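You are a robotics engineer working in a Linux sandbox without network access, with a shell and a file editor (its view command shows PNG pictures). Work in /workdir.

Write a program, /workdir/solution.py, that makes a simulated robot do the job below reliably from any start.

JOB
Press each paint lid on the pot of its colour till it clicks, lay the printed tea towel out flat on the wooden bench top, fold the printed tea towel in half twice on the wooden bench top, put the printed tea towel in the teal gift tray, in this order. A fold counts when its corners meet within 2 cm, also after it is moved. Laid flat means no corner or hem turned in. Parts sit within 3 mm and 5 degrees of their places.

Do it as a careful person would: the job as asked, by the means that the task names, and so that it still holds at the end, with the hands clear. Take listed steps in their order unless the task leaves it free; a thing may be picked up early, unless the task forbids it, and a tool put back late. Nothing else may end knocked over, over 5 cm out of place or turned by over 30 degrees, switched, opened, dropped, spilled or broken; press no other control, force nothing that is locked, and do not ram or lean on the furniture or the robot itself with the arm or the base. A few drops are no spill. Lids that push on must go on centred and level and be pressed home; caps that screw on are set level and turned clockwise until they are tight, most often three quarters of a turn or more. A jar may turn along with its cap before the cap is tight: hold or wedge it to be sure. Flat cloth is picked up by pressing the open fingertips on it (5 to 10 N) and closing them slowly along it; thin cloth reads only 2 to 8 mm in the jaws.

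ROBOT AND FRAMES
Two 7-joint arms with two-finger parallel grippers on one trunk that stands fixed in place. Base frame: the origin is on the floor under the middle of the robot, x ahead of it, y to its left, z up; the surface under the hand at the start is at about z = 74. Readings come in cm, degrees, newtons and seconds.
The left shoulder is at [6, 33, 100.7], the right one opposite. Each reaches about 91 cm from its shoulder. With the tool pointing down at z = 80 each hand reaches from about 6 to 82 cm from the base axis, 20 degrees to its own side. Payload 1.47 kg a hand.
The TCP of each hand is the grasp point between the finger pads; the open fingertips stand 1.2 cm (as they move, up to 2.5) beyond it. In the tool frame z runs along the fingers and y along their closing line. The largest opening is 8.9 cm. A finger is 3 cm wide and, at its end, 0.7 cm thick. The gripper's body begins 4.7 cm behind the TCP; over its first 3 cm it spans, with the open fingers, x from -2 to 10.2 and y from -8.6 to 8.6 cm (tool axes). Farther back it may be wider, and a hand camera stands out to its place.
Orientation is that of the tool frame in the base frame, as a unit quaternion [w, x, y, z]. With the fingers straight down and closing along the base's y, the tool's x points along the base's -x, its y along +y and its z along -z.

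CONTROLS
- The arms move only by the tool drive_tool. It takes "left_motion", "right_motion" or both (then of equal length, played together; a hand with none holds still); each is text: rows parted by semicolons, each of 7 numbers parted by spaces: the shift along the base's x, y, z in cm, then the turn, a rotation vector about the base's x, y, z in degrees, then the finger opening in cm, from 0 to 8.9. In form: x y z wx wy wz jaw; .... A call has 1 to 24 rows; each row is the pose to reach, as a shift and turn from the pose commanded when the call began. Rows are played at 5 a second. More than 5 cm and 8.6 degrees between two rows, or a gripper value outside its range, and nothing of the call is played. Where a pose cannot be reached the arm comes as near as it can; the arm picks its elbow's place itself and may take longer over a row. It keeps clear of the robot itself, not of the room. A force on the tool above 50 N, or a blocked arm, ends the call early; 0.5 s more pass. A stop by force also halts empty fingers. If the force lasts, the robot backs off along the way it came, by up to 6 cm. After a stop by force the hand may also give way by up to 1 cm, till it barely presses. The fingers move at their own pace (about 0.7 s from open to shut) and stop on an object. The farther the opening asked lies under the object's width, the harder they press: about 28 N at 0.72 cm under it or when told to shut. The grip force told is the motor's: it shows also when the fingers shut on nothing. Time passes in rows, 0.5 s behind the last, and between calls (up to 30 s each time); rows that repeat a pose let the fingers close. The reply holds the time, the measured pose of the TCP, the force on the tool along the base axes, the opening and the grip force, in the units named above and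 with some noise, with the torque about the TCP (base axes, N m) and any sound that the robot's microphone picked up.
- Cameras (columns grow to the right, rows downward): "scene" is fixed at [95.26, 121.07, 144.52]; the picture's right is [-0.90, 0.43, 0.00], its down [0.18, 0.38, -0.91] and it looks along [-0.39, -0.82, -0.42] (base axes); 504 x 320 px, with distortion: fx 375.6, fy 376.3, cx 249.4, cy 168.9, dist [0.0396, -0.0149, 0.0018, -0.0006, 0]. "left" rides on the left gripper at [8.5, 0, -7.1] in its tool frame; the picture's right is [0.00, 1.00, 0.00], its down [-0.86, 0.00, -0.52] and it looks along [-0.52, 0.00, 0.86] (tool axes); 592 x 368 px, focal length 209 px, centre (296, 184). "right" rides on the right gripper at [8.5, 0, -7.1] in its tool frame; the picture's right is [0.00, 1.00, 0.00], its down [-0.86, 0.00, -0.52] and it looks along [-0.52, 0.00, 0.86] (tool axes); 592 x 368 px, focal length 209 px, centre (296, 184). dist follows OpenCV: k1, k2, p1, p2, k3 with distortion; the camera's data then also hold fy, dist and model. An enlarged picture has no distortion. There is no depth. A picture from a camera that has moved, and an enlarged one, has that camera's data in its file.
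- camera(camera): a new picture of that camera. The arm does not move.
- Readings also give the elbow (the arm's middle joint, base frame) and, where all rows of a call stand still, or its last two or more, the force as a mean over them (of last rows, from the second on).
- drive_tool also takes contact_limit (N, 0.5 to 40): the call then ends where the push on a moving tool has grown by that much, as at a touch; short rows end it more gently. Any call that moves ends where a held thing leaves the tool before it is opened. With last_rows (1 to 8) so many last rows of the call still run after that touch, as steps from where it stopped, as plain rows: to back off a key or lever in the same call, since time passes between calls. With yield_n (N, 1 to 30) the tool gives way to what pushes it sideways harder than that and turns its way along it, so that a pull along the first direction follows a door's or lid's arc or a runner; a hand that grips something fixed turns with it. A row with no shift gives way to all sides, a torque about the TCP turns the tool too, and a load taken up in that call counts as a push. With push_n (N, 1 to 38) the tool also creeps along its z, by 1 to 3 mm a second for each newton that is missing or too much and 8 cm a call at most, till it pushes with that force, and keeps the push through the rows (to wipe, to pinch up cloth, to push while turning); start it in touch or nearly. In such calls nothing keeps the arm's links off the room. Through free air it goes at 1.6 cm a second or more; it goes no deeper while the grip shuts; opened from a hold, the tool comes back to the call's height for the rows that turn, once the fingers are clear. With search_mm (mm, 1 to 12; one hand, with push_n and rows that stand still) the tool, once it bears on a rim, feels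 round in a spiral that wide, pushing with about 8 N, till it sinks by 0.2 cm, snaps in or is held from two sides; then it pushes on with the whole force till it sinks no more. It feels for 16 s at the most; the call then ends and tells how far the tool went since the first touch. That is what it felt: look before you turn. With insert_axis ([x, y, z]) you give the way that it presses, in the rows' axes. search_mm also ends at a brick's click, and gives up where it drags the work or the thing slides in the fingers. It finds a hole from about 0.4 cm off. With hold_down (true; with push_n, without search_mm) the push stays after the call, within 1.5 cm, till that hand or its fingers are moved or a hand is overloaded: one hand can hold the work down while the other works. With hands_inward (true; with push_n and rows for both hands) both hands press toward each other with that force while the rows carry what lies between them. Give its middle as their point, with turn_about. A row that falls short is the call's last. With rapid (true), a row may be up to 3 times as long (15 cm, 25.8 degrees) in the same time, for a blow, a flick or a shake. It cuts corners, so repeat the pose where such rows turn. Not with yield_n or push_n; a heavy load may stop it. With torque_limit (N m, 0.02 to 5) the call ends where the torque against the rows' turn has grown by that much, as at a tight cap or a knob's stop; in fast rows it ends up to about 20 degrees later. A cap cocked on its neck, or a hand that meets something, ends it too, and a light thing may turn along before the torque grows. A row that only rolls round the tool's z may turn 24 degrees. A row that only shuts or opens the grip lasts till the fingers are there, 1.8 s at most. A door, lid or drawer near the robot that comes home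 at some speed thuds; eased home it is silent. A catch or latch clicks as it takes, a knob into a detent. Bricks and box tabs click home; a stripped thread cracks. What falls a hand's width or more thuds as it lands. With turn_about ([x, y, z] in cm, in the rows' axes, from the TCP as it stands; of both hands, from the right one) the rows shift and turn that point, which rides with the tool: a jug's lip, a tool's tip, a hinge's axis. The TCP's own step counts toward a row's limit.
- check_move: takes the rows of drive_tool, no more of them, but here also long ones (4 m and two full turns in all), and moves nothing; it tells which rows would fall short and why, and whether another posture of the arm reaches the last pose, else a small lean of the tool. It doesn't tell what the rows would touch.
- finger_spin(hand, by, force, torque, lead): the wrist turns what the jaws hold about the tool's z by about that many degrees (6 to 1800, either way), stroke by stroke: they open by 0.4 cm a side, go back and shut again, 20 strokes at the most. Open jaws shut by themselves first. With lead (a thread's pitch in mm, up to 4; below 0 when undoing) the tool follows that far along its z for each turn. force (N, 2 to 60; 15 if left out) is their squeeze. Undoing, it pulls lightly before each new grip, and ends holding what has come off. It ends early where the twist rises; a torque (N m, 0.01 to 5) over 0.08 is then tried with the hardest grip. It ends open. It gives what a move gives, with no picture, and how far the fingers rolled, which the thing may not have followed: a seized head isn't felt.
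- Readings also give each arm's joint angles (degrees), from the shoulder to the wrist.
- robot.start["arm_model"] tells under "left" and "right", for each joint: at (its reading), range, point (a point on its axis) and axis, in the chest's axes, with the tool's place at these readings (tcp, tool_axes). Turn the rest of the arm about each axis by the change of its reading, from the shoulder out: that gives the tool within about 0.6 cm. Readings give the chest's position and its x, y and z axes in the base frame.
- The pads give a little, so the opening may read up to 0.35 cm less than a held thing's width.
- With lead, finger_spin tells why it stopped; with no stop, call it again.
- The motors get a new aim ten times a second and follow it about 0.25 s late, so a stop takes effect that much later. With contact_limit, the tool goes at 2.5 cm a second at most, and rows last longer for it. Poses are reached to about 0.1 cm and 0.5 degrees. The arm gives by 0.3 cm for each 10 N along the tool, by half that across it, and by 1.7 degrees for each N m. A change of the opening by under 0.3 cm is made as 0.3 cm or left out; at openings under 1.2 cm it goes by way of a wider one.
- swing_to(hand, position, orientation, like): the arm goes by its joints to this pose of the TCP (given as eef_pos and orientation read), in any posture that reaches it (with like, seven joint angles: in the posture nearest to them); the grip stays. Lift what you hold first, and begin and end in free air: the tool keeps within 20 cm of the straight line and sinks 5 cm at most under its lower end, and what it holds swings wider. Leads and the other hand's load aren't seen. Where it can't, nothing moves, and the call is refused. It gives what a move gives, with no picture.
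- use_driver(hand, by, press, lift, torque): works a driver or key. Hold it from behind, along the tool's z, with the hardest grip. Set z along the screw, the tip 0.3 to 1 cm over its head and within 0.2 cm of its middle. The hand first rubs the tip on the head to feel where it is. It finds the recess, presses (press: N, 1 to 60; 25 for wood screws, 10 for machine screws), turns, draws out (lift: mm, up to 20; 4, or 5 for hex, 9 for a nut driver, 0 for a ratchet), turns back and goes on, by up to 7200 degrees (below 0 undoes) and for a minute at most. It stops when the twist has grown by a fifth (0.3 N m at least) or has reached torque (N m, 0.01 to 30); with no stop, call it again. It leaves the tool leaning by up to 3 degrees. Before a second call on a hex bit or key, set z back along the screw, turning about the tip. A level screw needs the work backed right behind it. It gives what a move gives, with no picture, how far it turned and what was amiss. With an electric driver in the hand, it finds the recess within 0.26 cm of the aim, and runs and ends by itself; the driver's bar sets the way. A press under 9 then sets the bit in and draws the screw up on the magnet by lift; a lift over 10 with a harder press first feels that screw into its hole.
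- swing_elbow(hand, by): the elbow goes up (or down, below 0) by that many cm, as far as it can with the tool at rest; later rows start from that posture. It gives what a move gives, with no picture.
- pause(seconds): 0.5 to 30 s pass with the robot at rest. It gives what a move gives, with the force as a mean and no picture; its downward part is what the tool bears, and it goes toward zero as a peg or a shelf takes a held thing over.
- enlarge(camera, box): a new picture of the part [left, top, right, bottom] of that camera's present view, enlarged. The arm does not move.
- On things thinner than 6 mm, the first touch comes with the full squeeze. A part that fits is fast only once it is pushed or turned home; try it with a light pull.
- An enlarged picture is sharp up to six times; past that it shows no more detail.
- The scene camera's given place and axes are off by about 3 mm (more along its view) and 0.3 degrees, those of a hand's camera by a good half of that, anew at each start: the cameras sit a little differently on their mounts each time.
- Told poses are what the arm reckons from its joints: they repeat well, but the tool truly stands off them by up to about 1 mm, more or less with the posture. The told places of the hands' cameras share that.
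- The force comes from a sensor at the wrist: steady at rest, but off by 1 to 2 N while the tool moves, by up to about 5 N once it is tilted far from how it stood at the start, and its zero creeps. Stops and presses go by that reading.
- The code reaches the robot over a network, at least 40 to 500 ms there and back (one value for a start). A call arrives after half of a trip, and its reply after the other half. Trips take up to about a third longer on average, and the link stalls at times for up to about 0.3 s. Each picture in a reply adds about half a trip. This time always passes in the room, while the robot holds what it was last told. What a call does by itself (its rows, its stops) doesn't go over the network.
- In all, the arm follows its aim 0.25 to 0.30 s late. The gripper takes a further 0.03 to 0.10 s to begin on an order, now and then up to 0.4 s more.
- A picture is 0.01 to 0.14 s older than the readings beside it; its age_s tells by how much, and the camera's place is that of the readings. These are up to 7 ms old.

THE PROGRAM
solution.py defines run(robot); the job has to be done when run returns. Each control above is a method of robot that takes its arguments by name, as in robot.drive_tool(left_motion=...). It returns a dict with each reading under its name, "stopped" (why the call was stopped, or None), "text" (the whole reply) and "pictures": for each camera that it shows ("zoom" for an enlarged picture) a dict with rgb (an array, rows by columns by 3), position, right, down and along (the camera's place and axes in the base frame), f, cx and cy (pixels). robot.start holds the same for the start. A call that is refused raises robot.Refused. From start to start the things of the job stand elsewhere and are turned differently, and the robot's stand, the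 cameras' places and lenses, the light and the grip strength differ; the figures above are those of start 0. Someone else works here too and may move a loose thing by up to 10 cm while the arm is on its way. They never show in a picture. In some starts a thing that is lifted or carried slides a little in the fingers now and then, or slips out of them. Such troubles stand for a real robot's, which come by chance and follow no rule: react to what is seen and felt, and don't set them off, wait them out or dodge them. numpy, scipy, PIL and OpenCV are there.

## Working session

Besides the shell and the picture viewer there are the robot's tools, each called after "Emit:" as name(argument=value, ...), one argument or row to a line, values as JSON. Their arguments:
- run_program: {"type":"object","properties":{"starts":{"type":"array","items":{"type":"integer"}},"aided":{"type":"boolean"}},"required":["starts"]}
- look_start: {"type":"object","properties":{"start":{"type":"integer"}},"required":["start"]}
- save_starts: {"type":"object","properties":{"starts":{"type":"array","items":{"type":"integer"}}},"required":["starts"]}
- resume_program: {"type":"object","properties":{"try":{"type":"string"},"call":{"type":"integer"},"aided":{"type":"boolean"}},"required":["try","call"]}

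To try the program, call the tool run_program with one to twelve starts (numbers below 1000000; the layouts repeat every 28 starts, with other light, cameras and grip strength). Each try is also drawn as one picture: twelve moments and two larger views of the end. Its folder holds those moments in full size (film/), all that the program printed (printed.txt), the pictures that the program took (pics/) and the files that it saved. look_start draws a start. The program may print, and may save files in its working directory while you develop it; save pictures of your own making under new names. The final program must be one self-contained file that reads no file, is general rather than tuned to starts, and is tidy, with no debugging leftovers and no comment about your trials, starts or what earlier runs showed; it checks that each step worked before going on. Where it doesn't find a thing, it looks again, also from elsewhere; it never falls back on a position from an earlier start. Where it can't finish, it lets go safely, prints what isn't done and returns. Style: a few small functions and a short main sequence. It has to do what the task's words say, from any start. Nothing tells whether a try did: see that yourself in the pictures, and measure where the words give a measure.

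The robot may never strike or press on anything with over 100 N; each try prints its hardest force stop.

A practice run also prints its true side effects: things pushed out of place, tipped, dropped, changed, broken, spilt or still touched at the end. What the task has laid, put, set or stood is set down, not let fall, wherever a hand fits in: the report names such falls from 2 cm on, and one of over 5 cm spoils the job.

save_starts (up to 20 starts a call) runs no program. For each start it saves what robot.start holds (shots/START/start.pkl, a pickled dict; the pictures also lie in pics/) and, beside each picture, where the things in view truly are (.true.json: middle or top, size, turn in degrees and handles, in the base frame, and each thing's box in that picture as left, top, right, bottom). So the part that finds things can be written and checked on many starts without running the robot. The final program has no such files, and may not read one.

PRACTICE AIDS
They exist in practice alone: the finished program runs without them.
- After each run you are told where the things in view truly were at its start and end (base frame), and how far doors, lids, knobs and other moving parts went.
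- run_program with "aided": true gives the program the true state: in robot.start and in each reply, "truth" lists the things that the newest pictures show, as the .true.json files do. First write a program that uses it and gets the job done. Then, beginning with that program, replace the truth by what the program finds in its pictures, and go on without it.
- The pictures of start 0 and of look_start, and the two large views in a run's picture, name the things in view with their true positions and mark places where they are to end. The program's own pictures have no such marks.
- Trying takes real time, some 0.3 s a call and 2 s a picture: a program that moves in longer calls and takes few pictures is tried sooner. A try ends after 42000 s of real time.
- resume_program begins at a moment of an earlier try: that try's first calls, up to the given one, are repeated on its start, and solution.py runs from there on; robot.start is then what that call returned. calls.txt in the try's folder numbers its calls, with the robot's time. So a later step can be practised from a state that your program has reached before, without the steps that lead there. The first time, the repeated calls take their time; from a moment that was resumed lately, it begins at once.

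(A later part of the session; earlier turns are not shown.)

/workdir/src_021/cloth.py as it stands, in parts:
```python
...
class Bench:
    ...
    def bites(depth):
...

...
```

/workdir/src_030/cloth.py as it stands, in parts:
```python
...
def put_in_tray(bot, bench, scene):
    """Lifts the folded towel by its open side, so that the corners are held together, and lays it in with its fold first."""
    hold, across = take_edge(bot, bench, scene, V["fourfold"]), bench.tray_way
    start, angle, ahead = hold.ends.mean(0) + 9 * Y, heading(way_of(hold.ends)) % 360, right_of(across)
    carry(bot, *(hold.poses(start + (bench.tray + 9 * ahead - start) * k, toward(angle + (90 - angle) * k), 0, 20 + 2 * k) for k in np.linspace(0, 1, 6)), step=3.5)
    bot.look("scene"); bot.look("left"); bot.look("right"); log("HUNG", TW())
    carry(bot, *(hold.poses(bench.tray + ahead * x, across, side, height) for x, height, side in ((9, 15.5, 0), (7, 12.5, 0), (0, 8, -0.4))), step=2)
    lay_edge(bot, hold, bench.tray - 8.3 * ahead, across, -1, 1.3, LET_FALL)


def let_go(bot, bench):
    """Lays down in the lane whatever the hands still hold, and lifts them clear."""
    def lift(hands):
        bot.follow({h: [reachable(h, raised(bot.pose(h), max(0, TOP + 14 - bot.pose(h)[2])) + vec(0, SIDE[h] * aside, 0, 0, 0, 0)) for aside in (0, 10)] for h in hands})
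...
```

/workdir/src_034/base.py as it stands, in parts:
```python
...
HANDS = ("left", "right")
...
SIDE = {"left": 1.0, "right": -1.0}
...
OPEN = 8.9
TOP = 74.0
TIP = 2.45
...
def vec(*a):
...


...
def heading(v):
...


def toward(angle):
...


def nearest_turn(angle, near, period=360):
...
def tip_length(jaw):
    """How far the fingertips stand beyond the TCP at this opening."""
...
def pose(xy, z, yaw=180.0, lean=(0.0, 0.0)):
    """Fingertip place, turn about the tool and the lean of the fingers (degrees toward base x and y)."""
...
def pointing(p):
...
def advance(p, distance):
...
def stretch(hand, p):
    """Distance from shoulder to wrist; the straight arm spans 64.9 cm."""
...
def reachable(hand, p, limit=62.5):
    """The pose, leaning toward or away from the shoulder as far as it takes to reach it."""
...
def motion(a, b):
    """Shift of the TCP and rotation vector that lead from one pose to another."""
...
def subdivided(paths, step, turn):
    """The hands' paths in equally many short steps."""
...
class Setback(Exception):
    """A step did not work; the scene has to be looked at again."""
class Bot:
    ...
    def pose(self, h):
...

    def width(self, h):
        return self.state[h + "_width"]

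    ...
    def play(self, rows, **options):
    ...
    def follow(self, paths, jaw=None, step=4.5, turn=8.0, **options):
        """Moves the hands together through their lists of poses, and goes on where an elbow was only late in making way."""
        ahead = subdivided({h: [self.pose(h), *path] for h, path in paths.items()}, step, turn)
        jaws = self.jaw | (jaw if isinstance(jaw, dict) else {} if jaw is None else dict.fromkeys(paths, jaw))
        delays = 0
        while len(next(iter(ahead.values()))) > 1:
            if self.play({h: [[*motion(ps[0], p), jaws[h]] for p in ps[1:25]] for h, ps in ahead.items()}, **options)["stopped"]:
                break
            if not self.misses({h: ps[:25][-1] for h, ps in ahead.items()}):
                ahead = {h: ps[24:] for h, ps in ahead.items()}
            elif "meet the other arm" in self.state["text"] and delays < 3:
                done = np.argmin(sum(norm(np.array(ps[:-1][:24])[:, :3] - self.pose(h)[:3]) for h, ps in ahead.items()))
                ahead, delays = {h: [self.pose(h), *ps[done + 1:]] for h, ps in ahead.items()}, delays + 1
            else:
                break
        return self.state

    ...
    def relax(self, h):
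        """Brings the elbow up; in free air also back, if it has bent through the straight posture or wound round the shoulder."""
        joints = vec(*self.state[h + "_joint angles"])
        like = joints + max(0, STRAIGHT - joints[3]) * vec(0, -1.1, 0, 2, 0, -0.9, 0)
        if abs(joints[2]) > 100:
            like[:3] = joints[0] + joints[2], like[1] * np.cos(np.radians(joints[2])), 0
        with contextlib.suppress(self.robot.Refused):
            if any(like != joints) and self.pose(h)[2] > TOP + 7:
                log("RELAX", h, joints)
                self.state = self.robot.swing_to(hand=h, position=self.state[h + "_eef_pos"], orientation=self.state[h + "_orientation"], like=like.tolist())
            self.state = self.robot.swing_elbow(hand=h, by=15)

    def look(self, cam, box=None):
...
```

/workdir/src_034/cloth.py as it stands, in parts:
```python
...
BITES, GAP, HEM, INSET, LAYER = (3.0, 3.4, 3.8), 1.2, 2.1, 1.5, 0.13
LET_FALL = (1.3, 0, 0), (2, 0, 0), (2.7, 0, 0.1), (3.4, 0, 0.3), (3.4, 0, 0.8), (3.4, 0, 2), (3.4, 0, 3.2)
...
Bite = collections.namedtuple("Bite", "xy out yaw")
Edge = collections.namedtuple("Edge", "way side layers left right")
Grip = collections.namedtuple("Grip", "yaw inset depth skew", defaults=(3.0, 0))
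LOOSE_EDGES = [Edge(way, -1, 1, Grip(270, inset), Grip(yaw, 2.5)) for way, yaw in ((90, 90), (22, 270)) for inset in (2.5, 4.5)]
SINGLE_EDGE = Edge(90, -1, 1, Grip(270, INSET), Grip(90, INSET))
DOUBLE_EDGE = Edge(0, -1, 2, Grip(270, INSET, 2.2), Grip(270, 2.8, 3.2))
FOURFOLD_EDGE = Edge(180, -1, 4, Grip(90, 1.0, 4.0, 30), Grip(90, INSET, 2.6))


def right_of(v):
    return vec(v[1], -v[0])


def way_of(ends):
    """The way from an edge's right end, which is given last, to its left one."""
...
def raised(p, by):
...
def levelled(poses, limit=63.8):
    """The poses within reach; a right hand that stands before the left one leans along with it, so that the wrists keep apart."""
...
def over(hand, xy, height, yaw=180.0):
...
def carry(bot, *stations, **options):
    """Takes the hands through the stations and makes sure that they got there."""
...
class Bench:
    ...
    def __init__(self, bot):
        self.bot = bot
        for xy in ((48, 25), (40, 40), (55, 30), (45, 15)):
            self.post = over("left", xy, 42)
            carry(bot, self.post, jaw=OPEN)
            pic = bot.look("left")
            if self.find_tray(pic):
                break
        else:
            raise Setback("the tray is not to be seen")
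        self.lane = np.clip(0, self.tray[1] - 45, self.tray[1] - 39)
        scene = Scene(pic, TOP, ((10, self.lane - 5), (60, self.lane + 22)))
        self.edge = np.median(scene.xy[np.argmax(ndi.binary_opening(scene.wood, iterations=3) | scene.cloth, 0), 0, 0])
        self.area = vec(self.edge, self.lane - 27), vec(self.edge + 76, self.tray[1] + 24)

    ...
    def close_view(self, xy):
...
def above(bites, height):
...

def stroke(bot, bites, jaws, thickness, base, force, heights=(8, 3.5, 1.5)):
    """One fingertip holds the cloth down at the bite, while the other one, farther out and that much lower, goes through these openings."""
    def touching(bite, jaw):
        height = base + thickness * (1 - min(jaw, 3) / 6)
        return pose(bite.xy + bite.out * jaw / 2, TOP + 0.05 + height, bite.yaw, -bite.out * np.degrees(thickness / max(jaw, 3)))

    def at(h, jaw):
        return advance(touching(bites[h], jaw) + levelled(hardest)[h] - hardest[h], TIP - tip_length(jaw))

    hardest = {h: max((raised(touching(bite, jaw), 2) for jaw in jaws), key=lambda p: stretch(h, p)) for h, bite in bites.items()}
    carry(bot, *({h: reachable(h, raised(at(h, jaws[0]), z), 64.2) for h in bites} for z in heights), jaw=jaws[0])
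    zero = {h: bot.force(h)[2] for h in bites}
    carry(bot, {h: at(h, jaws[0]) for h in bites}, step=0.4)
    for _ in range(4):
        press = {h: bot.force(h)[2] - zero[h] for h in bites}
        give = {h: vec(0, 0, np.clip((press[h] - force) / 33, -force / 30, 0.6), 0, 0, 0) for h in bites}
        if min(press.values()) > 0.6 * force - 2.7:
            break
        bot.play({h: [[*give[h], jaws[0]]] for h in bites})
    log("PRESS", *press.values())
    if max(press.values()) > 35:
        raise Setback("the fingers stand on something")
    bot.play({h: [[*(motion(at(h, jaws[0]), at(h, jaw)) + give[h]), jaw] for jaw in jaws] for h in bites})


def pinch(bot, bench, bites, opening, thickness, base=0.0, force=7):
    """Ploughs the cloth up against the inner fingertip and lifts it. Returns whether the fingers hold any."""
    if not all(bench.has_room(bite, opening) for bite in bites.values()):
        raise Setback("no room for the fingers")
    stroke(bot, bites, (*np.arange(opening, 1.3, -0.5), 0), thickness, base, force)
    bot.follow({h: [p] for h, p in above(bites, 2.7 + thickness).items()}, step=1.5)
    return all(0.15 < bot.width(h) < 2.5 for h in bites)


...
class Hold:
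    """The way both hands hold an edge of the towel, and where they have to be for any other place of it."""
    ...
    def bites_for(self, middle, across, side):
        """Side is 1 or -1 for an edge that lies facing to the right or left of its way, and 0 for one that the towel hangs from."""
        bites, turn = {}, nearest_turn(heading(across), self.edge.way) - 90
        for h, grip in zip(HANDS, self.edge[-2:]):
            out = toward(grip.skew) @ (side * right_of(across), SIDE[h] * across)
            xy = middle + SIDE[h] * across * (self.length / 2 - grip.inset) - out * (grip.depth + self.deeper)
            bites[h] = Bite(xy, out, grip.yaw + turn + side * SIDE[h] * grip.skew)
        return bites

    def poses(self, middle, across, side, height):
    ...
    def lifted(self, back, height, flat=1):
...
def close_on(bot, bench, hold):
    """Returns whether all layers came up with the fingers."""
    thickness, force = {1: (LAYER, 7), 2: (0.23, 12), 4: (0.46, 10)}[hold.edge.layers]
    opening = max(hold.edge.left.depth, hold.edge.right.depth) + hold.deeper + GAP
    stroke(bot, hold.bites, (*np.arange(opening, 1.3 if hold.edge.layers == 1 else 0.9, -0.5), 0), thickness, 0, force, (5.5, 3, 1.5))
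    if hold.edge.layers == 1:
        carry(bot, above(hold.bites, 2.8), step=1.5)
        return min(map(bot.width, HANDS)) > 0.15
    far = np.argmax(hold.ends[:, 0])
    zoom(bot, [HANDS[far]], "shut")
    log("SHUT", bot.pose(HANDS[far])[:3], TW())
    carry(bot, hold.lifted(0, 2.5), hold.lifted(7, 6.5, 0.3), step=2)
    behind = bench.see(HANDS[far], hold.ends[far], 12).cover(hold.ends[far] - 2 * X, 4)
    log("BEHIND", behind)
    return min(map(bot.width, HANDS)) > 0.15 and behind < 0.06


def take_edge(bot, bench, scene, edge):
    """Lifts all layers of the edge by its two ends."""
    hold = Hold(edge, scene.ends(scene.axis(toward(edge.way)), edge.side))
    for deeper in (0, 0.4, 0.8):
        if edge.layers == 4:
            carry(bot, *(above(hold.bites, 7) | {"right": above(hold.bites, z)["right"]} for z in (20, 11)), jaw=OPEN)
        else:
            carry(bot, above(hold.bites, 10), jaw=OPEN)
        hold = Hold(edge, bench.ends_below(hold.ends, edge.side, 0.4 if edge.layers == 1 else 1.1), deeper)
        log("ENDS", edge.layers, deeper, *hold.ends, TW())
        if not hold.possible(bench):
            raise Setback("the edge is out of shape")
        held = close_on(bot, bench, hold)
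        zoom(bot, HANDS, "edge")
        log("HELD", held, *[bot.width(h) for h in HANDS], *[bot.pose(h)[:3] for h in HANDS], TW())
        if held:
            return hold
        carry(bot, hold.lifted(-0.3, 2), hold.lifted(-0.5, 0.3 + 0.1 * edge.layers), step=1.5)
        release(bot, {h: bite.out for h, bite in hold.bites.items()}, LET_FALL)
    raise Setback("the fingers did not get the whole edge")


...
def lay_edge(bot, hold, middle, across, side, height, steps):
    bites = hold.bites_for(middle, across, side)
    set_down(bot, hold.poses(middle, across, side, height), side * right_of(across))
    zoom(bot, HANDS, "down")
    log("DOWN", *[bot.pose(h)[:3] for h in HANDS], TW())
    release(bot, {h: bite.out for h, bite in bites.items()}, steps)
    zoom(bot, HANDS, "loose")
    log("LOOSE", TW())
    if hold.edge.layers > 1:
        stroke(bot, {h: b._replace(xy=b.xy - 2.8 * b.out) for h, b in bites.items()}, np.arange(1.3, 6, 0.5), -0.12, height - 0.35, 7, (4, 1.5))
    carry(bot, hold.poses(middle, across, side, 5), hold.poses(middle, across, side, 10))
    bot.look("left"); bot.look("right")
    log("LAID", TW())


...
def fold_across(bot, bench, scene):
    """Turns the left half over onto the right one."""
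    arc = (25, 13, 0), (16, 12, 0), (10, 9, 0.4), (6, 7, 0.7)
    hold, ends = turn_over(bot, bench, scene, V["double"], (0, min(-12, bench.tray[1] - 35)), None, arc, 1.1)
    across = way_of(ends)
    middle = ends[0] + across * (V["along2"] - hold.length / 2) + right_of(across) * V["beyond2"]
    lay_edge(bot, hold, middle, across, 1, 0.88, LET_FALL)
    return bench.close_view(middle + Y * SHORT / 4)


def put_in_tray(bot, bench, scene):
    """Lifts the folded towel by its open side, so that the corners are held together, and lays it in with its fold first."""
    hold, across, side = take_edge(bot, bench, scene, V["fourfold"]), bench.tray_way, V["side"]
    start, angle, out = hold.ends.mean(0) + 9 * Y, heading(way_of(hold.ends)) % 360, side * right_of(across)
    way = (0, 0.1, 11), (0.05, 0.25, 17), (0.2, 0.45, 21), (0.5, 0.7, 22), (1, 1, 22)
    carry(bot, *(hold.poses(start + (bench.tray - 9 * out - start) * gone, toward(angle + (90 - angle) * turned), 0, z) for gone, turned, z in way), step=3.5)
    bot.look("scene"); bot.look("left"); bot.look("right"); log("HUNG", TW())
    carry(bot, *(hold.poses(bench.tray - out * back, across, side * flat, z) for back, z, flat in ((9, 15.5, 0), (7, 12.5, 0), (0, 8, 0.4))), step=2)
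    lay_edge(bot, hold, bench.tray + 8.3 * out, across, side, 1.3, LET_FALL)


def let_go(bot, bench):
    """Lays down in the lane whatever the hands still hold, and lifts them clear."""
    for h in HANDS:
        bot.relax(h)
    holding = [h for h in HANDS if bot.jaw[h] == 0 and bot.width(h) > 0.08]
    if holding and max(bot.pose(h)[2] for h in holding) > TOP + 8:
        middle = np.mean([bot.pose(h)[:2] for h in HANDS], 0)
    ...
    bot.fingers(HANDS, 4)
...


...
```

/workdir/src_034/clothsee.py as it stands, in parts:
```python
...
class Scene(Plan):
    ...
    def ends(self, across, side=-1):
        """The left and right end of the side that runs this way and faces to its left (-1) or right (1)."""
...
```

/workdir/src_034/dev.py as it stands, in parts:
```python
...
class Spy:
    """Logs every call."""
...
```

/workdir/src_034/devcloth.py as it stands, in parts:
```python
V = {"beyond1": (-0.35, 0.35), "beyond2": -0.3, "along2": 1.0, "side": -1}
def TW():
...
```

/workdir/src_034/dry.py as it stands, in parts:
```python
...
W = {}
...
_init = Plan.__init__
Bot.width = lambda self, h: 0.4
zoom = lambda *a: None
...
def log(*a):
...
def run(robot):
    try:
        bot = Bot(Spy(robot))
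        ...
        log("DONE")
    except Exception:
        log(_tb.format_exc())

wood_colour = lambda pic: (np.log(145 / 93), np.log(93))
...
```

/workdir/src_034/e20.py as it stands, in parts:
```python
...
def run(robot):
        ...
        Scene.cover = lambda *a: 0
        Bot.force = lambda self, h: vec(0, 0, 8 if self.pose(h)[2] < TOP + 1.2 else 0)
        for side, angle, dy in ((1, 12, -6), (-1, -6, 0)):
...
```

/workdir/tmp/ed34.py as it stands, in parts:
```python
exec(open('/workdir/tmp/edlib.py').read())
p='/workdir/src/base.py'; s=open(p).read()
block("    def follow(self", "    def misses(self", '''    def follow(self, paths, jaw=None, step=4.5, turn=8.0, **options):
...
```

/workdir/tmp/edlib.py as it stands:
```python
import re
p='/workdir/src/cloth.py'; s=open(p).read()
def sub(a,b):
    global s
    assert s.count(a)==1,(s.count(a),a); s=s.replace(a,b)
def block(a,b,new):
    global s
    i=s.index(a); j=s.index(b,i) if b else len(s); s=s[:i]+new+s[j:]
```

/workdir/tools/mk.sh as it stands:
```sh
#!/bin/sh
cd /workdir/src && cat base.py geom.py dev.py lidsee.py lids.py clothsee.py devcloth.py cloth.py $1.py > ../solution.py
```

View /workdir/tmp/a.png

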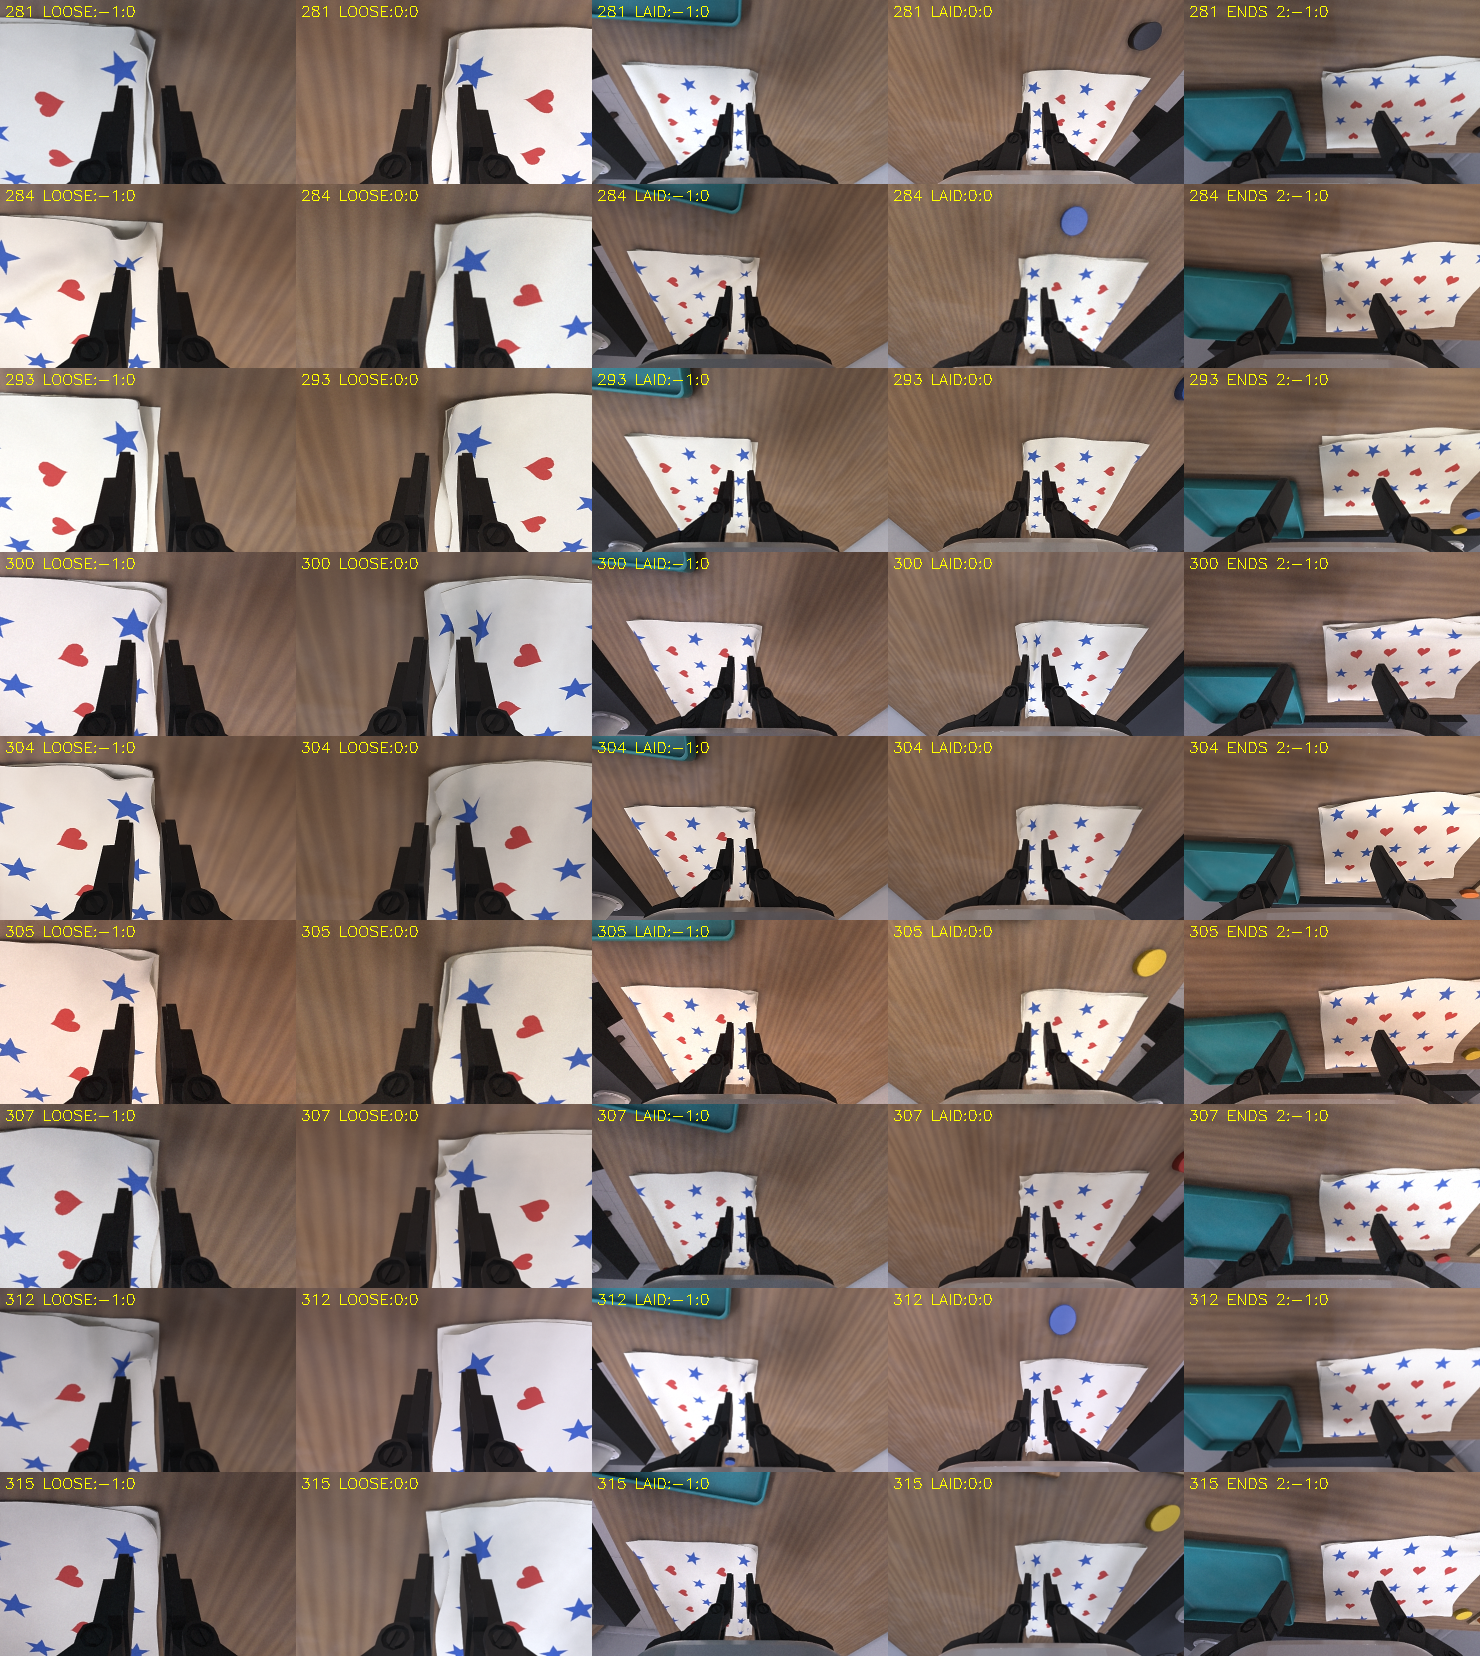

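```bash
cd /workdir
for s in 287 321; do echo == $s; grep -vE "PIC|^ |Trace|^$" runs/034_start$s/log.txt | tail -12 | cut -c1-330; done; grep -hE "^(EARS|TIP|SETBACK)" runs/034_start{300,307,309}/log.txt | cut -c1-220
```

```text
== 287
#24 [541] t=58.0  r n=7 [51.81, -16.27, 74.19, 113.57, -0.03, 0.16] F[-1.6, -1.4, 8.3] w0.25 j7=107 |   
#25 [562] t=59.4  r n=2 [51.74, -16.32, 76.38, 113.1, -0.03, 0.16] F[-0.3, -0.5, 0.5] w0.25 j7=105 |   
#26 [680] t=65.0  r n=23 [21.72, -17.76, 131.94, 180.11, -0.11, -0.11] F[0.6, -0.4, -0.3] w0.25 j7=4 |   
#27 [796] t=70.8  r n=24 [80.72, -42.16, 83.59, 179.77, 17.13, -1.53] F[-0.1, 0.7, 0.5] w0.25 j7=-27 |   
#28 [824] t=73.0  r n=5 [66.57, -49.79, 91.01, 179.66, 0.0, 0.0] F[0.1, -0.5, 0.4] w0.25 j7=-34 |   
RELAX right [-160.9, -44.9, 125.6, 75.0, 36.0, 77.6, -34.1]
EXC swing_to {'hand': 'right', 'position': [66.57, -49.79, 93.46], 'orientation': [0.0, 1.0, -0.003, 0.0], 'like': [-35.30000000000001, 26.137321360062288, 0.0, 75.0, 36.0, 77.6, -34.1]} Refused('it found no way there; nothing moved')
#29 [878] t=76.7  l n=12 [38.66, -17.74, 96.96, 270.32, -0.24, 0.08] F[-0.1, -0.6, 0.4] w8.87 j7=155 |   
TIP 3.0 53.95 [] 0.25 [2.2, 20.9, 46.4, 33.1] [47.8, 31.4, 0.6, 14.3]
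#31 [930] t=79.2  l n=7 [36.52, -20.05, 91.05, 258.88, 0.45, -0.37] F[0.2, 0.0, -0.1] w4.25 j7=149 |   ['left hand out of reach, approached as far as the arm can: row 2 (row 2: the arm would meet the other arm; short by 1.7 cm and 3.0 degrees)']
EXC drive_tool {'left_motion': '-1.835 -2.042 -5.286 -0.101 -0.742 -9.843 4.200; -3.170 -3.486 -9.019 -0.163 -1.282 -16.938 4.200; -3.170 -3.486 -11.269 -0.163 -1.282 -16.938 4.200; -3.170 -3.486 -13.519 -0.163 -1.282 -16.938 4.200; -3.170 -3.486 -15.519 -0.163 -1.282 -16.938 4.200'} Refused('row 1 steps farther than a row can; 
Refused: row 1 steps farther than a row can; nothing moved
== 321
#25 [611] t=54.8  r n=24 [49.65, 13.77, 93.38, 180.11, -0.23, -0.46] F[-0.4, -0.1, -0.7] w0.17 j7=48 |   ['right hand out of reach, approached as far as the arm can: row 12 (row 12: the arm would meet the other arm; short by 3.1 cm and 0.0 degrees)']
#26 [619] t=55.6  r n=14 [49.67, 13.79, 93.41, 180.0, -0.23, -0.34] F[-0.3, 0.1, -0.3] w0.17 j7=48 |   ['right hand out of reach, approached as far as the arm can: row 1 (row 1: the arm would meet the other arm; short by 3.1 cm and 1.0 degrees)']
#27 [633] t=56.5  r n=14 [49.67, 13.79, 93.4, 180.0, -0.23, -0.34] F[-0.4, 0.1, -0.2] w0.17 j7=48 |   ['right hand out of reach, approached as far as the arm can: row 1 (row 1: the arm would meet the other arm; short by 3.1 cm and 0.0 degrees)']
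#28 [648] t=57.4  r n=14 [49.67, 13.79, 93.4, 180.0, -0.23, -0.34] F[-0.4, 0.1, -0.2] w0.17 j7=48 |   ['right hand out of reach, approached as far as the arm can: row 1 (row 1: the arm would meet the other arm; short by 3.1 cm and 0.0 degrees)']
SETBACK a hand fell short ['take_diagonal', 'trail', 'carry']
#29 [662] t=58.3 swing_elbow l n=1 [48.07, 24.99, 116.1, 179.66, -0.12, -0.23] F[-0.1, -0.2, 0.2] w8.88 j7=10 | {'hand': 'left', 'by': 15}  ['left hand out of reach, approached as far as the arm can: row 1']
#30 [675] t=59.2 swing_elbow r n=1 [49.67, 13.79, 93.4, 180.0, -0.23, -0.34] F[-0.3, 0.1, -0.3] w0.17 j7=48 | {'hand': 'right', 'by': 15}  ['right hand out of reach, approached as far as the arm can: row 1']
#31 [706] t=60.9  l n=18 [48.01, 24.89, 116.02, 179.66, -0.12, -0.23] F[-0.2, 0.0, 0.5] w8.88 j7=10 | r n=18 [48.16, 11.37, 96.63, 180.0, -0.23, -0.34] F[-0.2, 0.5, -0.3] w0.17 j7=48 |   ['left hand out of reach, approached as far as the arm can: row 1 (row 1: the arm would meet the other arm; short by 2.7 cm and 0.0 degrees)']
EXC drive_tool {'left_motion': '-2.989 -4.585 0.051 0.065 -0.033 -0.000 8.900; -4.514 -6.928 0.037 0.098 -0.049 -0.000 8.900; -6.039 -9.270 0.023 0.131 -0.066 -0.000 8.900; -7.563 -11.613 0.009 0.163 -0.082 0.000 8.900; -9.088 -13.955 -0.006 0.196 -0.099 0.000 8.900; -10.613 -16.298 -0.020 0.229 -0.115 0.000 8.900; -7.279 -16.29
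<run_path>.Setback: a hand fell short
During handling of the above exception, another exception occurred:
Refused: row 1 steps farther than a row can; nothing moved
TIP 3.0 51.37 [([30.1, -3.4], np.float64(0.0))] 0.25 [2.1, 28.0, 44.8, 37.8] [43.0, 26.4, 0.6, 10.5]
EARS [36.95, -0.25] 12.19 [] [45.1, 22.2, 1.9, 6.8] [36.7, 10.9, 11.9, 7.5]
SETBACK the fingers did not get the corner ['take_ear']
TIP 3.0 42.75 [([39.1, -4.4], np.float64(0.65))] 0.28 [9.5, 19.7, 38.7, 25.4] [33.7, 23.7, 1.0, 24.6]
EARS [49.63, -8.74] 25.25 [([50.3, -7.5], np.float64(0.85), 6)] [28.7, 26.4, 1.8, 25.6] [24.2, 14.5, 24.5, 1.0]
TIP 3.0 45.81 [([45.6, -9.6], np.float64(0.02))] 0.23 [4.2, 2.2, 39.7, 31.0] [42.1, 39.6, 1.1, 10.3]
EARS [48.23, -0.32] 10.94 [] [36.6, 34.9, 2.5, 7.2] [36.5, 34.0, 13.5, 5.6]
SETBACK the fingers did not get the corner ['take_ear']
TIP 3.0 48.65 [] 0.23 [42.0, 31.1, 3.1, 25.9] [0.1, 15.0, 40.9, 27.5]
EARS [60.1, -7.52] 25.24 [] [0.4, 24.2, 37.4, 30.2] [25.8, 1.4, 32.4, 12.0]
TIP 3.0 43.2 [] 0.2 [2.9, 22.1, 35.0, 27.6] [38.4, 19.3, 7.0, 10.0]
EARS [47.88, 3.23] 10.42 [] [36.6, 14.0, 5.5, 4.8] [39.6, 16.7, 7.0, 10.7]
SETBACK the fingers did not get the corner ['take_ear']
TIP 3.0 45.75 [] 0.29 [4.3, 22.4, 38.5, 27.5] [36.5, 22.2, 0.7, 14.0]
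EARS [53.47, -3.38] 17.39 [] [31.7, 19.9, 1.2, 10.8] [29.9, 13.5, 18.0, 9.4]
SETBACK the fingers did not get the corner ['take_ear']
TIP 3.0 35.23 [] 0.64 [8.6, 16.7, 31.4, 19.7] [24.5, 24.3, 0.6, 15.9]
TIP 3.0 53.98 [([36.6, -8.4], np.float64(0.0))] 0.29 [45.7, 29.7, 2.0, 19.9] [0.1, 19.7, 45.7, 38.3]
EARS [55.24, 0.4] 18.92 [] [1.2, 18.7, 44.2, 32.5] [20.5, 7.3, 41.5, 23.5]
SETBACK the fingers did not get the corner ['take_ear']
TIP 3.0 53.47 [] 0.2 [43.5, 31.3, 4.8, 22.3] [1.0, 13.3, 44.7, 33.2]
EARS [62.8, -8.57] 29.2 [([65.7, -23.1], np.float64(0.16), -294)] [0.4, 30.2, 44.7, 40.6] [29.4, 0.9, 40.7, 14.8]
```

```bash
cd /workdir && grep -E "^#2[0-5] |FETCHED" runs/034_start321/log.txt | cut -c1-200; grep -h "^RELAX" runs/03[04]*/log.txt | head; python tools/mv.py 034 300:EARS,307:EARS,309:EARS,309:EARS:0:1,309:EARS:0:2,305:EARS 3 1.0 74.2 20 -45 85 20 2>&1 | tail -3
```

```text
#20 [439] PIC 4 right [[41.1, 14.4, 75.5], [51.0, 7.7, 77.4], [61.9, 19.0, 76.5], [50.5, 17.3, 74.6]] 0.24 80.5
FETCHED TW (41.1 14.4 1.5) (51.0 7.7 3.4) (61.9 19.0 2.5) (50.5 17.3 0.6) xy 21.3 xyz 21.3 open 0.24 top 6.5
#21 [452] t=47.1  r n=8 [49.8, 15.24, 75.86, 106.83, -0.44, 0.18] F[0.0, 0.4, 0.4] w3.99 j7=116 |   
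#22 [484] t=48.5  r n=4 [49.8, 15.24, 74.43, 106.83, 0.02, -0.16] F[-0.2, 0.7, 2.7] w3.99 j7=116 |   
#23 [530] t=50.6  r n=7 [51.65, 15.8, 74.4, 107.09, 0.44, -0.18] F[-1.4, -0.2, 4.3] w0.17 j7=116 |   
#24 [549] t=51.6  r n=2 [51.73, 15.71, 76.42, 106.58, 0.0, 0.0] F[-0.2, 0.5, 0.0] w0.17 j7=116 |   
#25 [611] t=54.8  r n=24 [49.65, 13.77, 93.38, 180.11, -0.23, -0.46] F[-0.4, -0.1, -0.7] w0.17 j7=48 |   ['right hand out of reach, approached as far as the arm can: row 12 (row 12: the arm would meet
RELAX left [-109.2, -48.4, 130.7, 79.2, 37.5, 69.5, -26.3]
RELAX left [-68.6, -37.7, 106.6, 98.7, 37.7, 73.4, 38.4]
RELAX left [-79.8, -27.6, 122.1, 100.0, 25.2, 66.2, 41.7]
RELAX right [160.0, -21.8, -130.1, 66.6, -16.5, 98.5, 115.2]
RELAX left [-99.5, 12.8, 121.0, 86.9, -11.0, 99.4, 20.3]
RELAX left [-94.5, -26.3, 138.2, 101.2, 19.5, 60.3, 37.5]
RELAX right [160.8, -24.3, -127.7, 64.2, -19.1, 99.7, 117.0]
RELAX right [-160.9, -44.9, 125.6, 75.0, 36.0, 77.6, -34.1]
```

View /workdir/tmp/a.png

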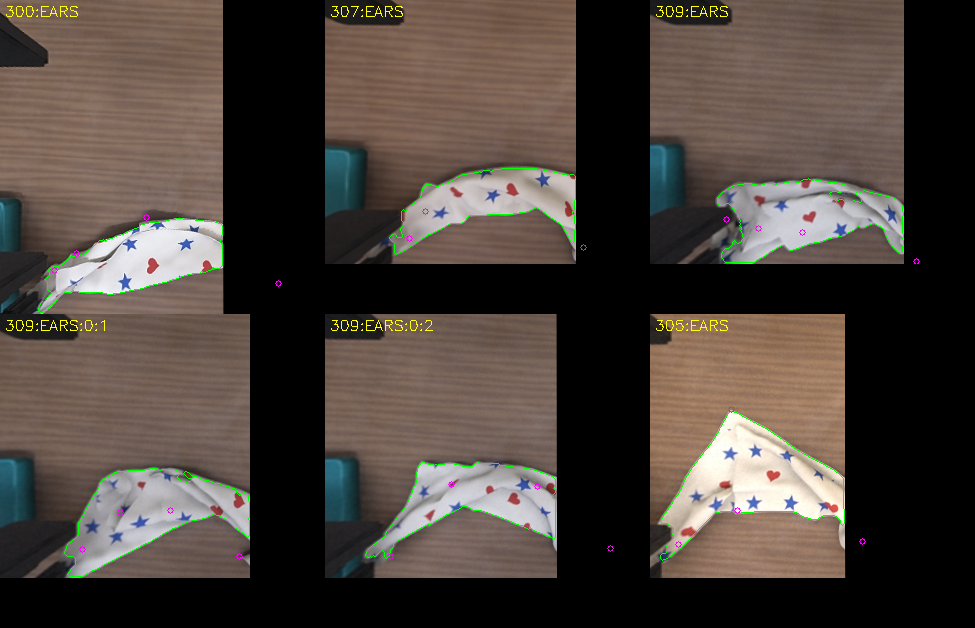

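```bash
cd /workdir && cat > tmp/ed35.py <<'EOF'
exec(open('/workdir/tmp/edlib.py').read())
block("Grip = collections", "\n\ndef right_of", '''Grip = collections.namedtuple("Grip", "yaw inset depth skew", defaults=(3.0, 0))
LOOSE_EDGES = [Edge(way, -1, 1, Grip(270, inset), Grip(yaw, 2.5)) for way, yaw in ((90, 90), (22, 270)) for inset in (2.5, 4.5)]
SINGLE_EDGE = Edge(90, -1, 1, Grip(270, 1.9), Grip(90, 1.9))
DOUBLE_EDGE = Edge(0, -1, 2, Grip(270, 2.8, 2.0, 90), Grip(270, 2.8, 3.2))
FOURFOLD_EDGE = Edge(180, -1, 4, Grip(90, 2.8, 3.4, 30), Grip(90, 3.3, 2.2, 90))
SPINE = Edge(0, -1, 4, Grip(270, 3.2, 1.5, 90), Grip(90, 3.2, 1.5, 90))
''')
sub('''        self.lane = np.clip(''', '''        self.post = over("left", (48, max(25, self.tray[1] + 2)), 42)
        self.lane = np.clip(''')
block("def stroke(", "def pinch(", '''def finger_loads(bot, hand, unloaded, spread):
    """The sum of the forces on the two fingertips, and by how much the outer one bears more."""
    force, torque = np.split(bot.wrench(hand) - unloaded, 2)
    torque = 100 * torque - np.cross(TIP * pointing(bot.pose(hand)), force)
    return force[2], 2 * torque[:2] @ right_of(spread) / (spread @ spread)


def stroke(bot, bites, jaws, thickness, base, force, heights=(8, 3.5, 1.5), balanced=False):
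    """One fingertip holds the cloth down at the bite, while the other one, farther out and that much lower, goes through these openings."""
    def touching(h, jaw):
        height = bases[h] + drops[h] * (1 - min(jaw, 3) / 6)
        return pose(bites[h].xy + bites[h].out * jaw / 2, TOP + height, bites[h].yaw, -bites[h].out * np.degrees(drops[h] / max(jaw, 3)))

    def at(jaw):
        return {h: advance(touching(h, jaw) + leans[h], TIP - tip_length(jaw)) for h in bites}

    bases, drops = dict.fromkeys(bites, base + 0.05), dict.fromkeys(bites, thickness)
    hardest = {h: max((raised(touching(h, jaw), 2) for jaw in jaws), key=lambda p: stretch(h, p)) for h in bites}
    leans = {h: p - hardest[h] for h, p in levelled(hardest).items()}
    carry(bot, *({h: reachable(h, raised(p, z), 64.2) for h, p in at(jaws[0]).items()} for z in heights), jaw=jaws[0])
    unloaded, now = {h: bot.wrench(h) for h in bites}, at(jaws[0])
    carry(bot, now, step=0.4)
    for _ in range(6):
        loads = {h: finger_loads(bot, h, unloaded[h], bite.out * (jaws[0] + 0.7)) for h, bite in bites.items()}
        log("PRESS", *[vec(*loads[h], drops[h], bases[h]) for h in bites])
        if all(press > 0.6 * force - 2.7 and (not balanced or press - abs(excess - 1) > 0.55 * force) for press, excess in loads.values()):
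            break
        for h, (press, excess) in loads.items():
            tilt = 0.12 * np.clip((1 - excess) / max(press, 3), -1, 1) * balanced
            drops[h] += tilt
            bases[h] += np.clip((press - force) / 33, -force / 30, 0.6) - tilt / 2
        bot.play({h: [[*motion(now[h], p), jaws[0]]] for h, p in at(jaws[0]).items()})
        now = at(jaws[0])
    if max(loads.values())[0] > 35:
        raise Setback("the fingers stand on something")
    bot.play({h: [[*motion(now[h], at(jaw)[h]), jaw] for jaw in jaws] for h in bites})


''')
block("            out = toward(grip.skew)", "            bites[h] = Bite(", '''            ways = np.array([side * right_of(across), SIDE[h] * across])
            out = toward(grip.skew) @ ways
            xy = middle + (-grip.depth, self.length / 2 - grip.inset) @ ways - out * self.deeper
''')
block("    thickness, force = {1:", "    if hold.edge.layers == 1:", '''    thickness, force = {1: (LAYER, 7), 2: (0.21, 13), 4: (0.42, 13)}[hold.edge.layers]
    opening = max(toward(grip.skew) @ (grip.depth, grip.inset) for grip in hold.edge[-2:]) + hold.deeper + GAP
    stroke(bot, hold.bites, (*np.arange(opening, 1.3, -0.5), 0), thickness, 0, force, (5.5, 3, 1.5), hold.edge.layers > 1)
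''')
sub('''    carry(bot, hold.lifted(0, 2.5), hold.lifted(7, 6.5, 0.3), step=2)
''', '''    if hold.edge == SPINE:
        carry(bot, hold.lifted(0, 2.5), hold.lifted(-1, 6.5), step=2)
        return min(map(bot.width, HANDS)) > 0.15
    carry(bot, hold.lifted(0, 2.5), hold.lifted(7, 6.5, 0.45 if hold.edge.layers == 2 else 1), step=2)
''')
sub("        if edge.layers == 4:\n", "        if edge.way == 180:\n")
sub("    if hold.edge.layers > 1:\n        stroke(", "    if hold.edge.layers == 2:\n        stroke(")
block("    hold, across, side = take_edge(bot, bench, scene, V[\"fourfold\"])", "def let_go", '''    hold, across = take_edge(bot, bench, scene, V["fourfold"]), bench.tray_way
    start, angle, far = hold.ends.mean(0) + (9 if hold.edge.way else 2) * Y, nearest_turn(heading(way_of(hold.ends)), 90), right_of(across)
    way = (0, 0.1, 11), (0.05, 0.25, 17), (0.2, 0.45, 21), (0.5, 0.7, 22), (1, 1, 22)
    carry(bot, *(hold.poses(start + (bench.tray + 10 * far - start) * gone, toward(angle + (90 - angle) * turned), -1, z) for gone, turned, z in way), step=3.5)
    bot.look("scene"); bot.look("left"); bot.look("right"); log("HUNG", TW())
    descent = (10, 16.5), (5, 15), (1, 12), (-2.5, 8), (-5, 5.5)
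    carry(bot, *(hold.poses(bench.tray + far * ahead, across, -1, z) for ahead, z in descent), step=2)
    lay_edge(bot, hold, bench.tray - 9 * far, across, -1, 1.3, LET_FALL)


''')
open(p,'w').write(s)
p='/workdir/src/base.py'; s=open(p).read()
sub('''                ahead, delays = {h: [self.pose(h), *ps[done + 1:]] for h, ps in ahead.items()}, delays + 1''',
'''                ahead = subdivided({h: [self.pose(h), *ps[done + 1:]] for h, ps in ahead.items()}, step, turn)
                delays += 1''')
sub('''    def width(self, h):''', '''    def wrench(self, h):
        return vec(*self.force(h), *self.state[h + "_ft_torque"])

    def width(self, h):''')
sub('''like=like.tolist())
            self.state''', '''like=like.tolist())
        with contextlib.suppress(self.robot.Refused):
            self.state''')
open(p,'w').write(s)
p='/workdir/src/e20.py'; s=open(p).read()
block("        Bot.force = lambda", "    except Exception:\n        log(_tb.format_exc())\n" if False else None, '''        Bot.force = lambda self, h: vec(0, 0, 11 if self.pose(h)[2] < TOP + 1.2 else 0)
        for four, angle, dy in ((FOURFOLD_EDGE, 8, -2), (SPINE, 8, -2), (SPINE, -5, 0)):
            V["fourfold"] = four
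            o = vec(max(b.edge + 28, 55) - 22, min(-12, b.tray[1] - 37) + dy)
            try:
                if four == FOURFOLD_EDGE:
                    W["towel"] = o - (0, 8), toward(4), toward(94), 24.3, 28
                    fold_across(bot, b, b.close_view(o + (12, 5)))
                    log("DONE fold")
                W["towel"] = o, toward(angle), toward(angle + 90), 24.3, 17.5
                put_in_tray(bot, b, b.close_view(o + (12, 9)))
                log("DONE", four.way)
            except Setback as e:
                log("SETBACK", four.way, e)
                let_go(bot, b)
    except Exception:
        log(_tb.format_exc())
''')
open(p,'w').write(s)
EOF
python tmp/ed35.py; sed -i 's/bench.tray\[1\] - 35)), None/bench.tray[1] - 37)), None/' src/cloth.py; grep -n "force" src/dry.py; tools/mk.sh dry; for k in 1 7; do python tmp/t7.py $k | grep -E "WARN|DONE|Error|Setback|File" | tail -5; done; tools/mk.sh e20
```

```text
  File "<string>", line 1345, in run
  File "<string>", line 1256, in pack_towel
  File "<string>", line 1172, in flatten
Setback: the towel does not lie flat
  File "<string>", line 1345, in run
  File "<string>", line 1256, in pack_towel
  File "<string>", line 1172, in flatten
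Setback: the towel does not lie flat
```

```bash
cd /workdir && cat > tmp/ed35b.py <<'EOF'
exec(open('/workdir/tmp/edlib.py').read())
sub('log("PRESS", *[vec(', 'log("LOAD", *[vec(')
sub('''    if max(loads.values())[0] > 35:''', '''    log("PRESS")
    if max(loads.values())[0] > 35:''')
open(p,'w').write(s)
EOF
python tmp/ed35b.py; sed -i 's/^Bot.width = lambda self, h: 0.4/Bot.width = lambda self, h: 0.4\nBot.wrench = lambda self, h: vec(0, 0, 11 if self.pose(h)[2] < TOP + 1.2 else 0, 0, 0, 0)/' src/dry.py; tools/mk.sh dry; for k in 1 7; do python tmp/t7.py $k | grep -E "WARN|DONE|Error|Setback|File" | tail -5; done; tools/mk.sh e20
```

```text
DONE
DONE
```

Emit:
run_program(
  starts=[7,13,27],
  aided=true,
)

```text
start 7: the program ran to its end; ended at 127 s after 48 calls; force stops 0; side effects: none; picture: runs/035_start7/film.png
truly, at the start (base frame, cm): red paint lid middle [56.6, -78.6, 74.6], turned 113.0 degrees; yellow paint lid middle [36.3, -53.1, 74.6], turned 44.0 degrees; green paint lid middle [43.4, -80.9, 74.6], turned 101.0 degrees; blue paint lid middle [45.4, -61.9, 75.5], turned 69.0 degrees; orange paint lid middle [35.4, -60.8, 75.5], turned 28.0 degrees; black paint lid middle [30.8, -71.1, 75.1], turned 17.0 degrees; printed tea towel middle [69.6, 17.8, 76.0], its own corners [[73.3, 24.8, 74.1], [66.1, 23.2, 74.1], [70.7, 19.8, 74.8], [71.8, 24.1, 75.3]], 21% lying open; wooden bench top top [67.3, -27.8, 74.0], turned 90.0 degrees; towel tray top [42.1, 11.2, 74.4], turned -91.0 degrees; teal gift tray middle [42.1, 11.2, 75.7], turned -91.0 degrees; lid board middle [41.3, -64.8, 74.4], turned -90.0 degrees
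truly, at the end (base frame, cm): red paint lid middle [56.6, -78.6, 74.6], turned 113.0 degrees; yellow paint lid middle [36.3, -53.1, 74.6], turned 44.0 degrees; green paint lid middle [43.4, -80.9, 74.6], turned 101.0 degrees; blue paint lid middle [45.4, -61.9, 75.5], turned 69.0 degrees; orange paint lid middle [35.4, -60.8, 75.5], turned 28.0 degrees; black paint lid middle [30.8, -71.1, 75.1], turned 17.0 degrees; printed tea towel middle [69.6, 17.8, 76.0], its own corners [[73.3, 24.8, 74.1], [66.1, 23.2, 74.1], [70.7, 19.8, 74.8], [71.8, 24.1, 75.3]], 21% lying open; wooden bench top top [67.3, -27.8, 74.0], turned 90.0 degrees; towel tray top [42.1, 11.2, 74.4], turned -91.0 degrees; teal gift tray middle [42.1, 11.2, 75.7], turned -91.0 degrees

start 13: the program ran to its end; ended at 137 s after 48 calls; force stops 0; side effects: none; picture: runs/035_start13/film.png
truly, at the start (base frame, cm): red paint lid middle [44.7, -54.9, 74.6], turned -45.0 degrees; yellow paint lid middle [22.2, -28.9, 74.6], turned -169.0 degrees; green paint lid middle [29.9, -46.0, 75.5], turned -41.0 degrees; blue paint lid middle [31.4, -27.4, 74.6], turned 94.0 degrees; orange paint lid middle [29.5, -53.0, 74.6], turned 85.0 degrees; black paint lid middle [32.6, -37.2, 75.5], turned -173.0 degrees; printed tea towel middle [63.6, 40.9, 76.0], its own corners [[66.8, 48.2, 74.1], [59.8, 46.0, 74.1], [64.6, 42.9, 74.8], [65.5, 47.3, 75.3]], 21% lying open; wooden bench top top [62.3, -2.8, 74.0], turned 90.0 degrees; towel tray top [36.1, 39.4, 74.4], turned -94.0 degrees; teal gift tray middle [36.1, 39.4, 75.7], turned -94.0 degrees; lid board middle [36.3, -39.8, 74.4], turned -90.0 degrees
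truly, at the end (base frame, cm): red paint lid middle [44.7, -54.9, 74.6], turned -45.0 degrees; yellow paint lid middle [22.2, -28.9, 74.6], turned -169.0 degrees; green paint lid middle [29.9, -46.0, 75.5], turned -41.0 degrees; blue paint lid middle [31.4, -27.4, 74.6], turned 94.0 degrees; orange paint lid middle [29.5, -53.0, 74.6], turned 85.0 degrees; black paint lid middle [32.6, -37.2, 75.5], turned -173.0 degrees; printed tea towel middle [63.6, 40.9, 76.0], its own corners [[66.8, 48.2, 74.1], [59.8, 46.0, 74.1], [64.6, 42.9, 74.8], [65.5, 47.3, 75.3]], 21% lying open; wooden bench top top [62.3, -2.8, 74.0], turned 90.0 degrees; towel tray top [36.1, 39.4, 74.4], turned -94.0 degrees; teal gift tray middle [36.1, 39.4, 75.7], turned -94.0 degrees

start 27: the program ran to its end; ended at 133 s after 48 calls; force stops 0; side effects: none; picture: runs/035_start27/film.png
truly, at the start (base frame, cm): red paint lid middle [34.8, -36.2, 74.6], turned -83.0 degrees; yellow paint lid middle [43.3, -57.4, 75.2], turned -153.0 degrees; green paint lid middle [36.7, -56.8, 75.1], turned 102.0 degrees; blue paint lid middle [52.8, -54.6, 75.5], turned 87.0 degrees; orange paint lid middle [52.1, -45.6, 75.5], turned 80.0 degrees; black paint lid middle [66.6, -63.4, 74.6], turned 56.0 degrees; printed tea towel middle [75.0, 35.4, 76.0], its own corners [[80.6, 41.1, 74.1], [73.2, 41.6, 74.1], [76.7, 36.9, 74.8], [79.0, 40.8, 75.2]], 21% lying open; wooden bench top top [72.3, -12.8, 74.0], turned 90.0 degrees; towel tray top [45.1, 26.6, 74.4], turned -93.0 degrees; lid board middle [46.3, -49.8, 74.4], turned -90.0 degrees; paint set middle [65.3, -48.8, 76.1], turned -90.0 degrees; teal gift tray middle [45.1, 26.6, 75.7], turned -93.0 degrees
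truly, at the end (base frame, cm): red paint lid middle [34.8, -36.2, 74.6], turned -83.0 degrees; yellow paint lid middle [43.3, -57.4, 75.2], turned -153.0 degrees; green paint lid middle [36.7, -56.8, 75.1], turned 102.0 degrees; blue paint lid middle [52.8, -54.6, 75.5], turned 87.0 degrees; orange paint lid middle [52.1, -45.6, 75.5], turned 80.0 degrees; black paint lid middle [66.6, -63.4, 74.6], turned 56.0 degrees; printed tea towel middle [75.0, 35.4, 76.0], its own corners [[80.6, 41.1, 74.1], [73.2, 41.6, 74.1], [76.7, 36.9, 74.8], [79.0, 40.8, 75.2]], 21% lying open; wooden bench top top [72.3, -12.8, 74.0], turned 90.0 degrees; towel tray top [45.1, 26.6, 74.4], turned -93.0 degrees; teal gift tray middle [45.1, 26.6, 75.7], turned -93.0 degrees
```

```bash
cd /workdir && for s in 7 13 27; do echo == $s; grep -E "DONE|SETBACK|Error|short by" runs/035_start$s/log.txt | cut -c1-360; done
```

```text
== 7
DONE fold
DONE 180
DONE 0
DONE 0
== 13
DONE fold
DONE 180
DONE 0
DONE 0
== 27
DONE fold
DONE 180
DONE 0
DONE 0
```

```bash
cd /workdir && cat > src/e21.py <<'EOF'

def run(robot):
    try:
        bot = Bot(Spy(robot))
        hold = Hold(DOUBLE_EDGE, np.array([[60., -8], [36, -8]]))
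        carry(bot, above(hold.bites, 10), jaw=OPEN)
        for t in (0.21, -0.2):
            stroke(bot, hold.bites, (4.4, 3.9), t, 0, 13, (5.5, 3, 1.5), True)
            log(bot.state["text"])
        carry(bot, above(hold.bites, 10), jaw=OPEN)
    except Exception:
        log(_tb.format_exc())
EOF
tools/mk.sh e21
```

```text
(no output)
```

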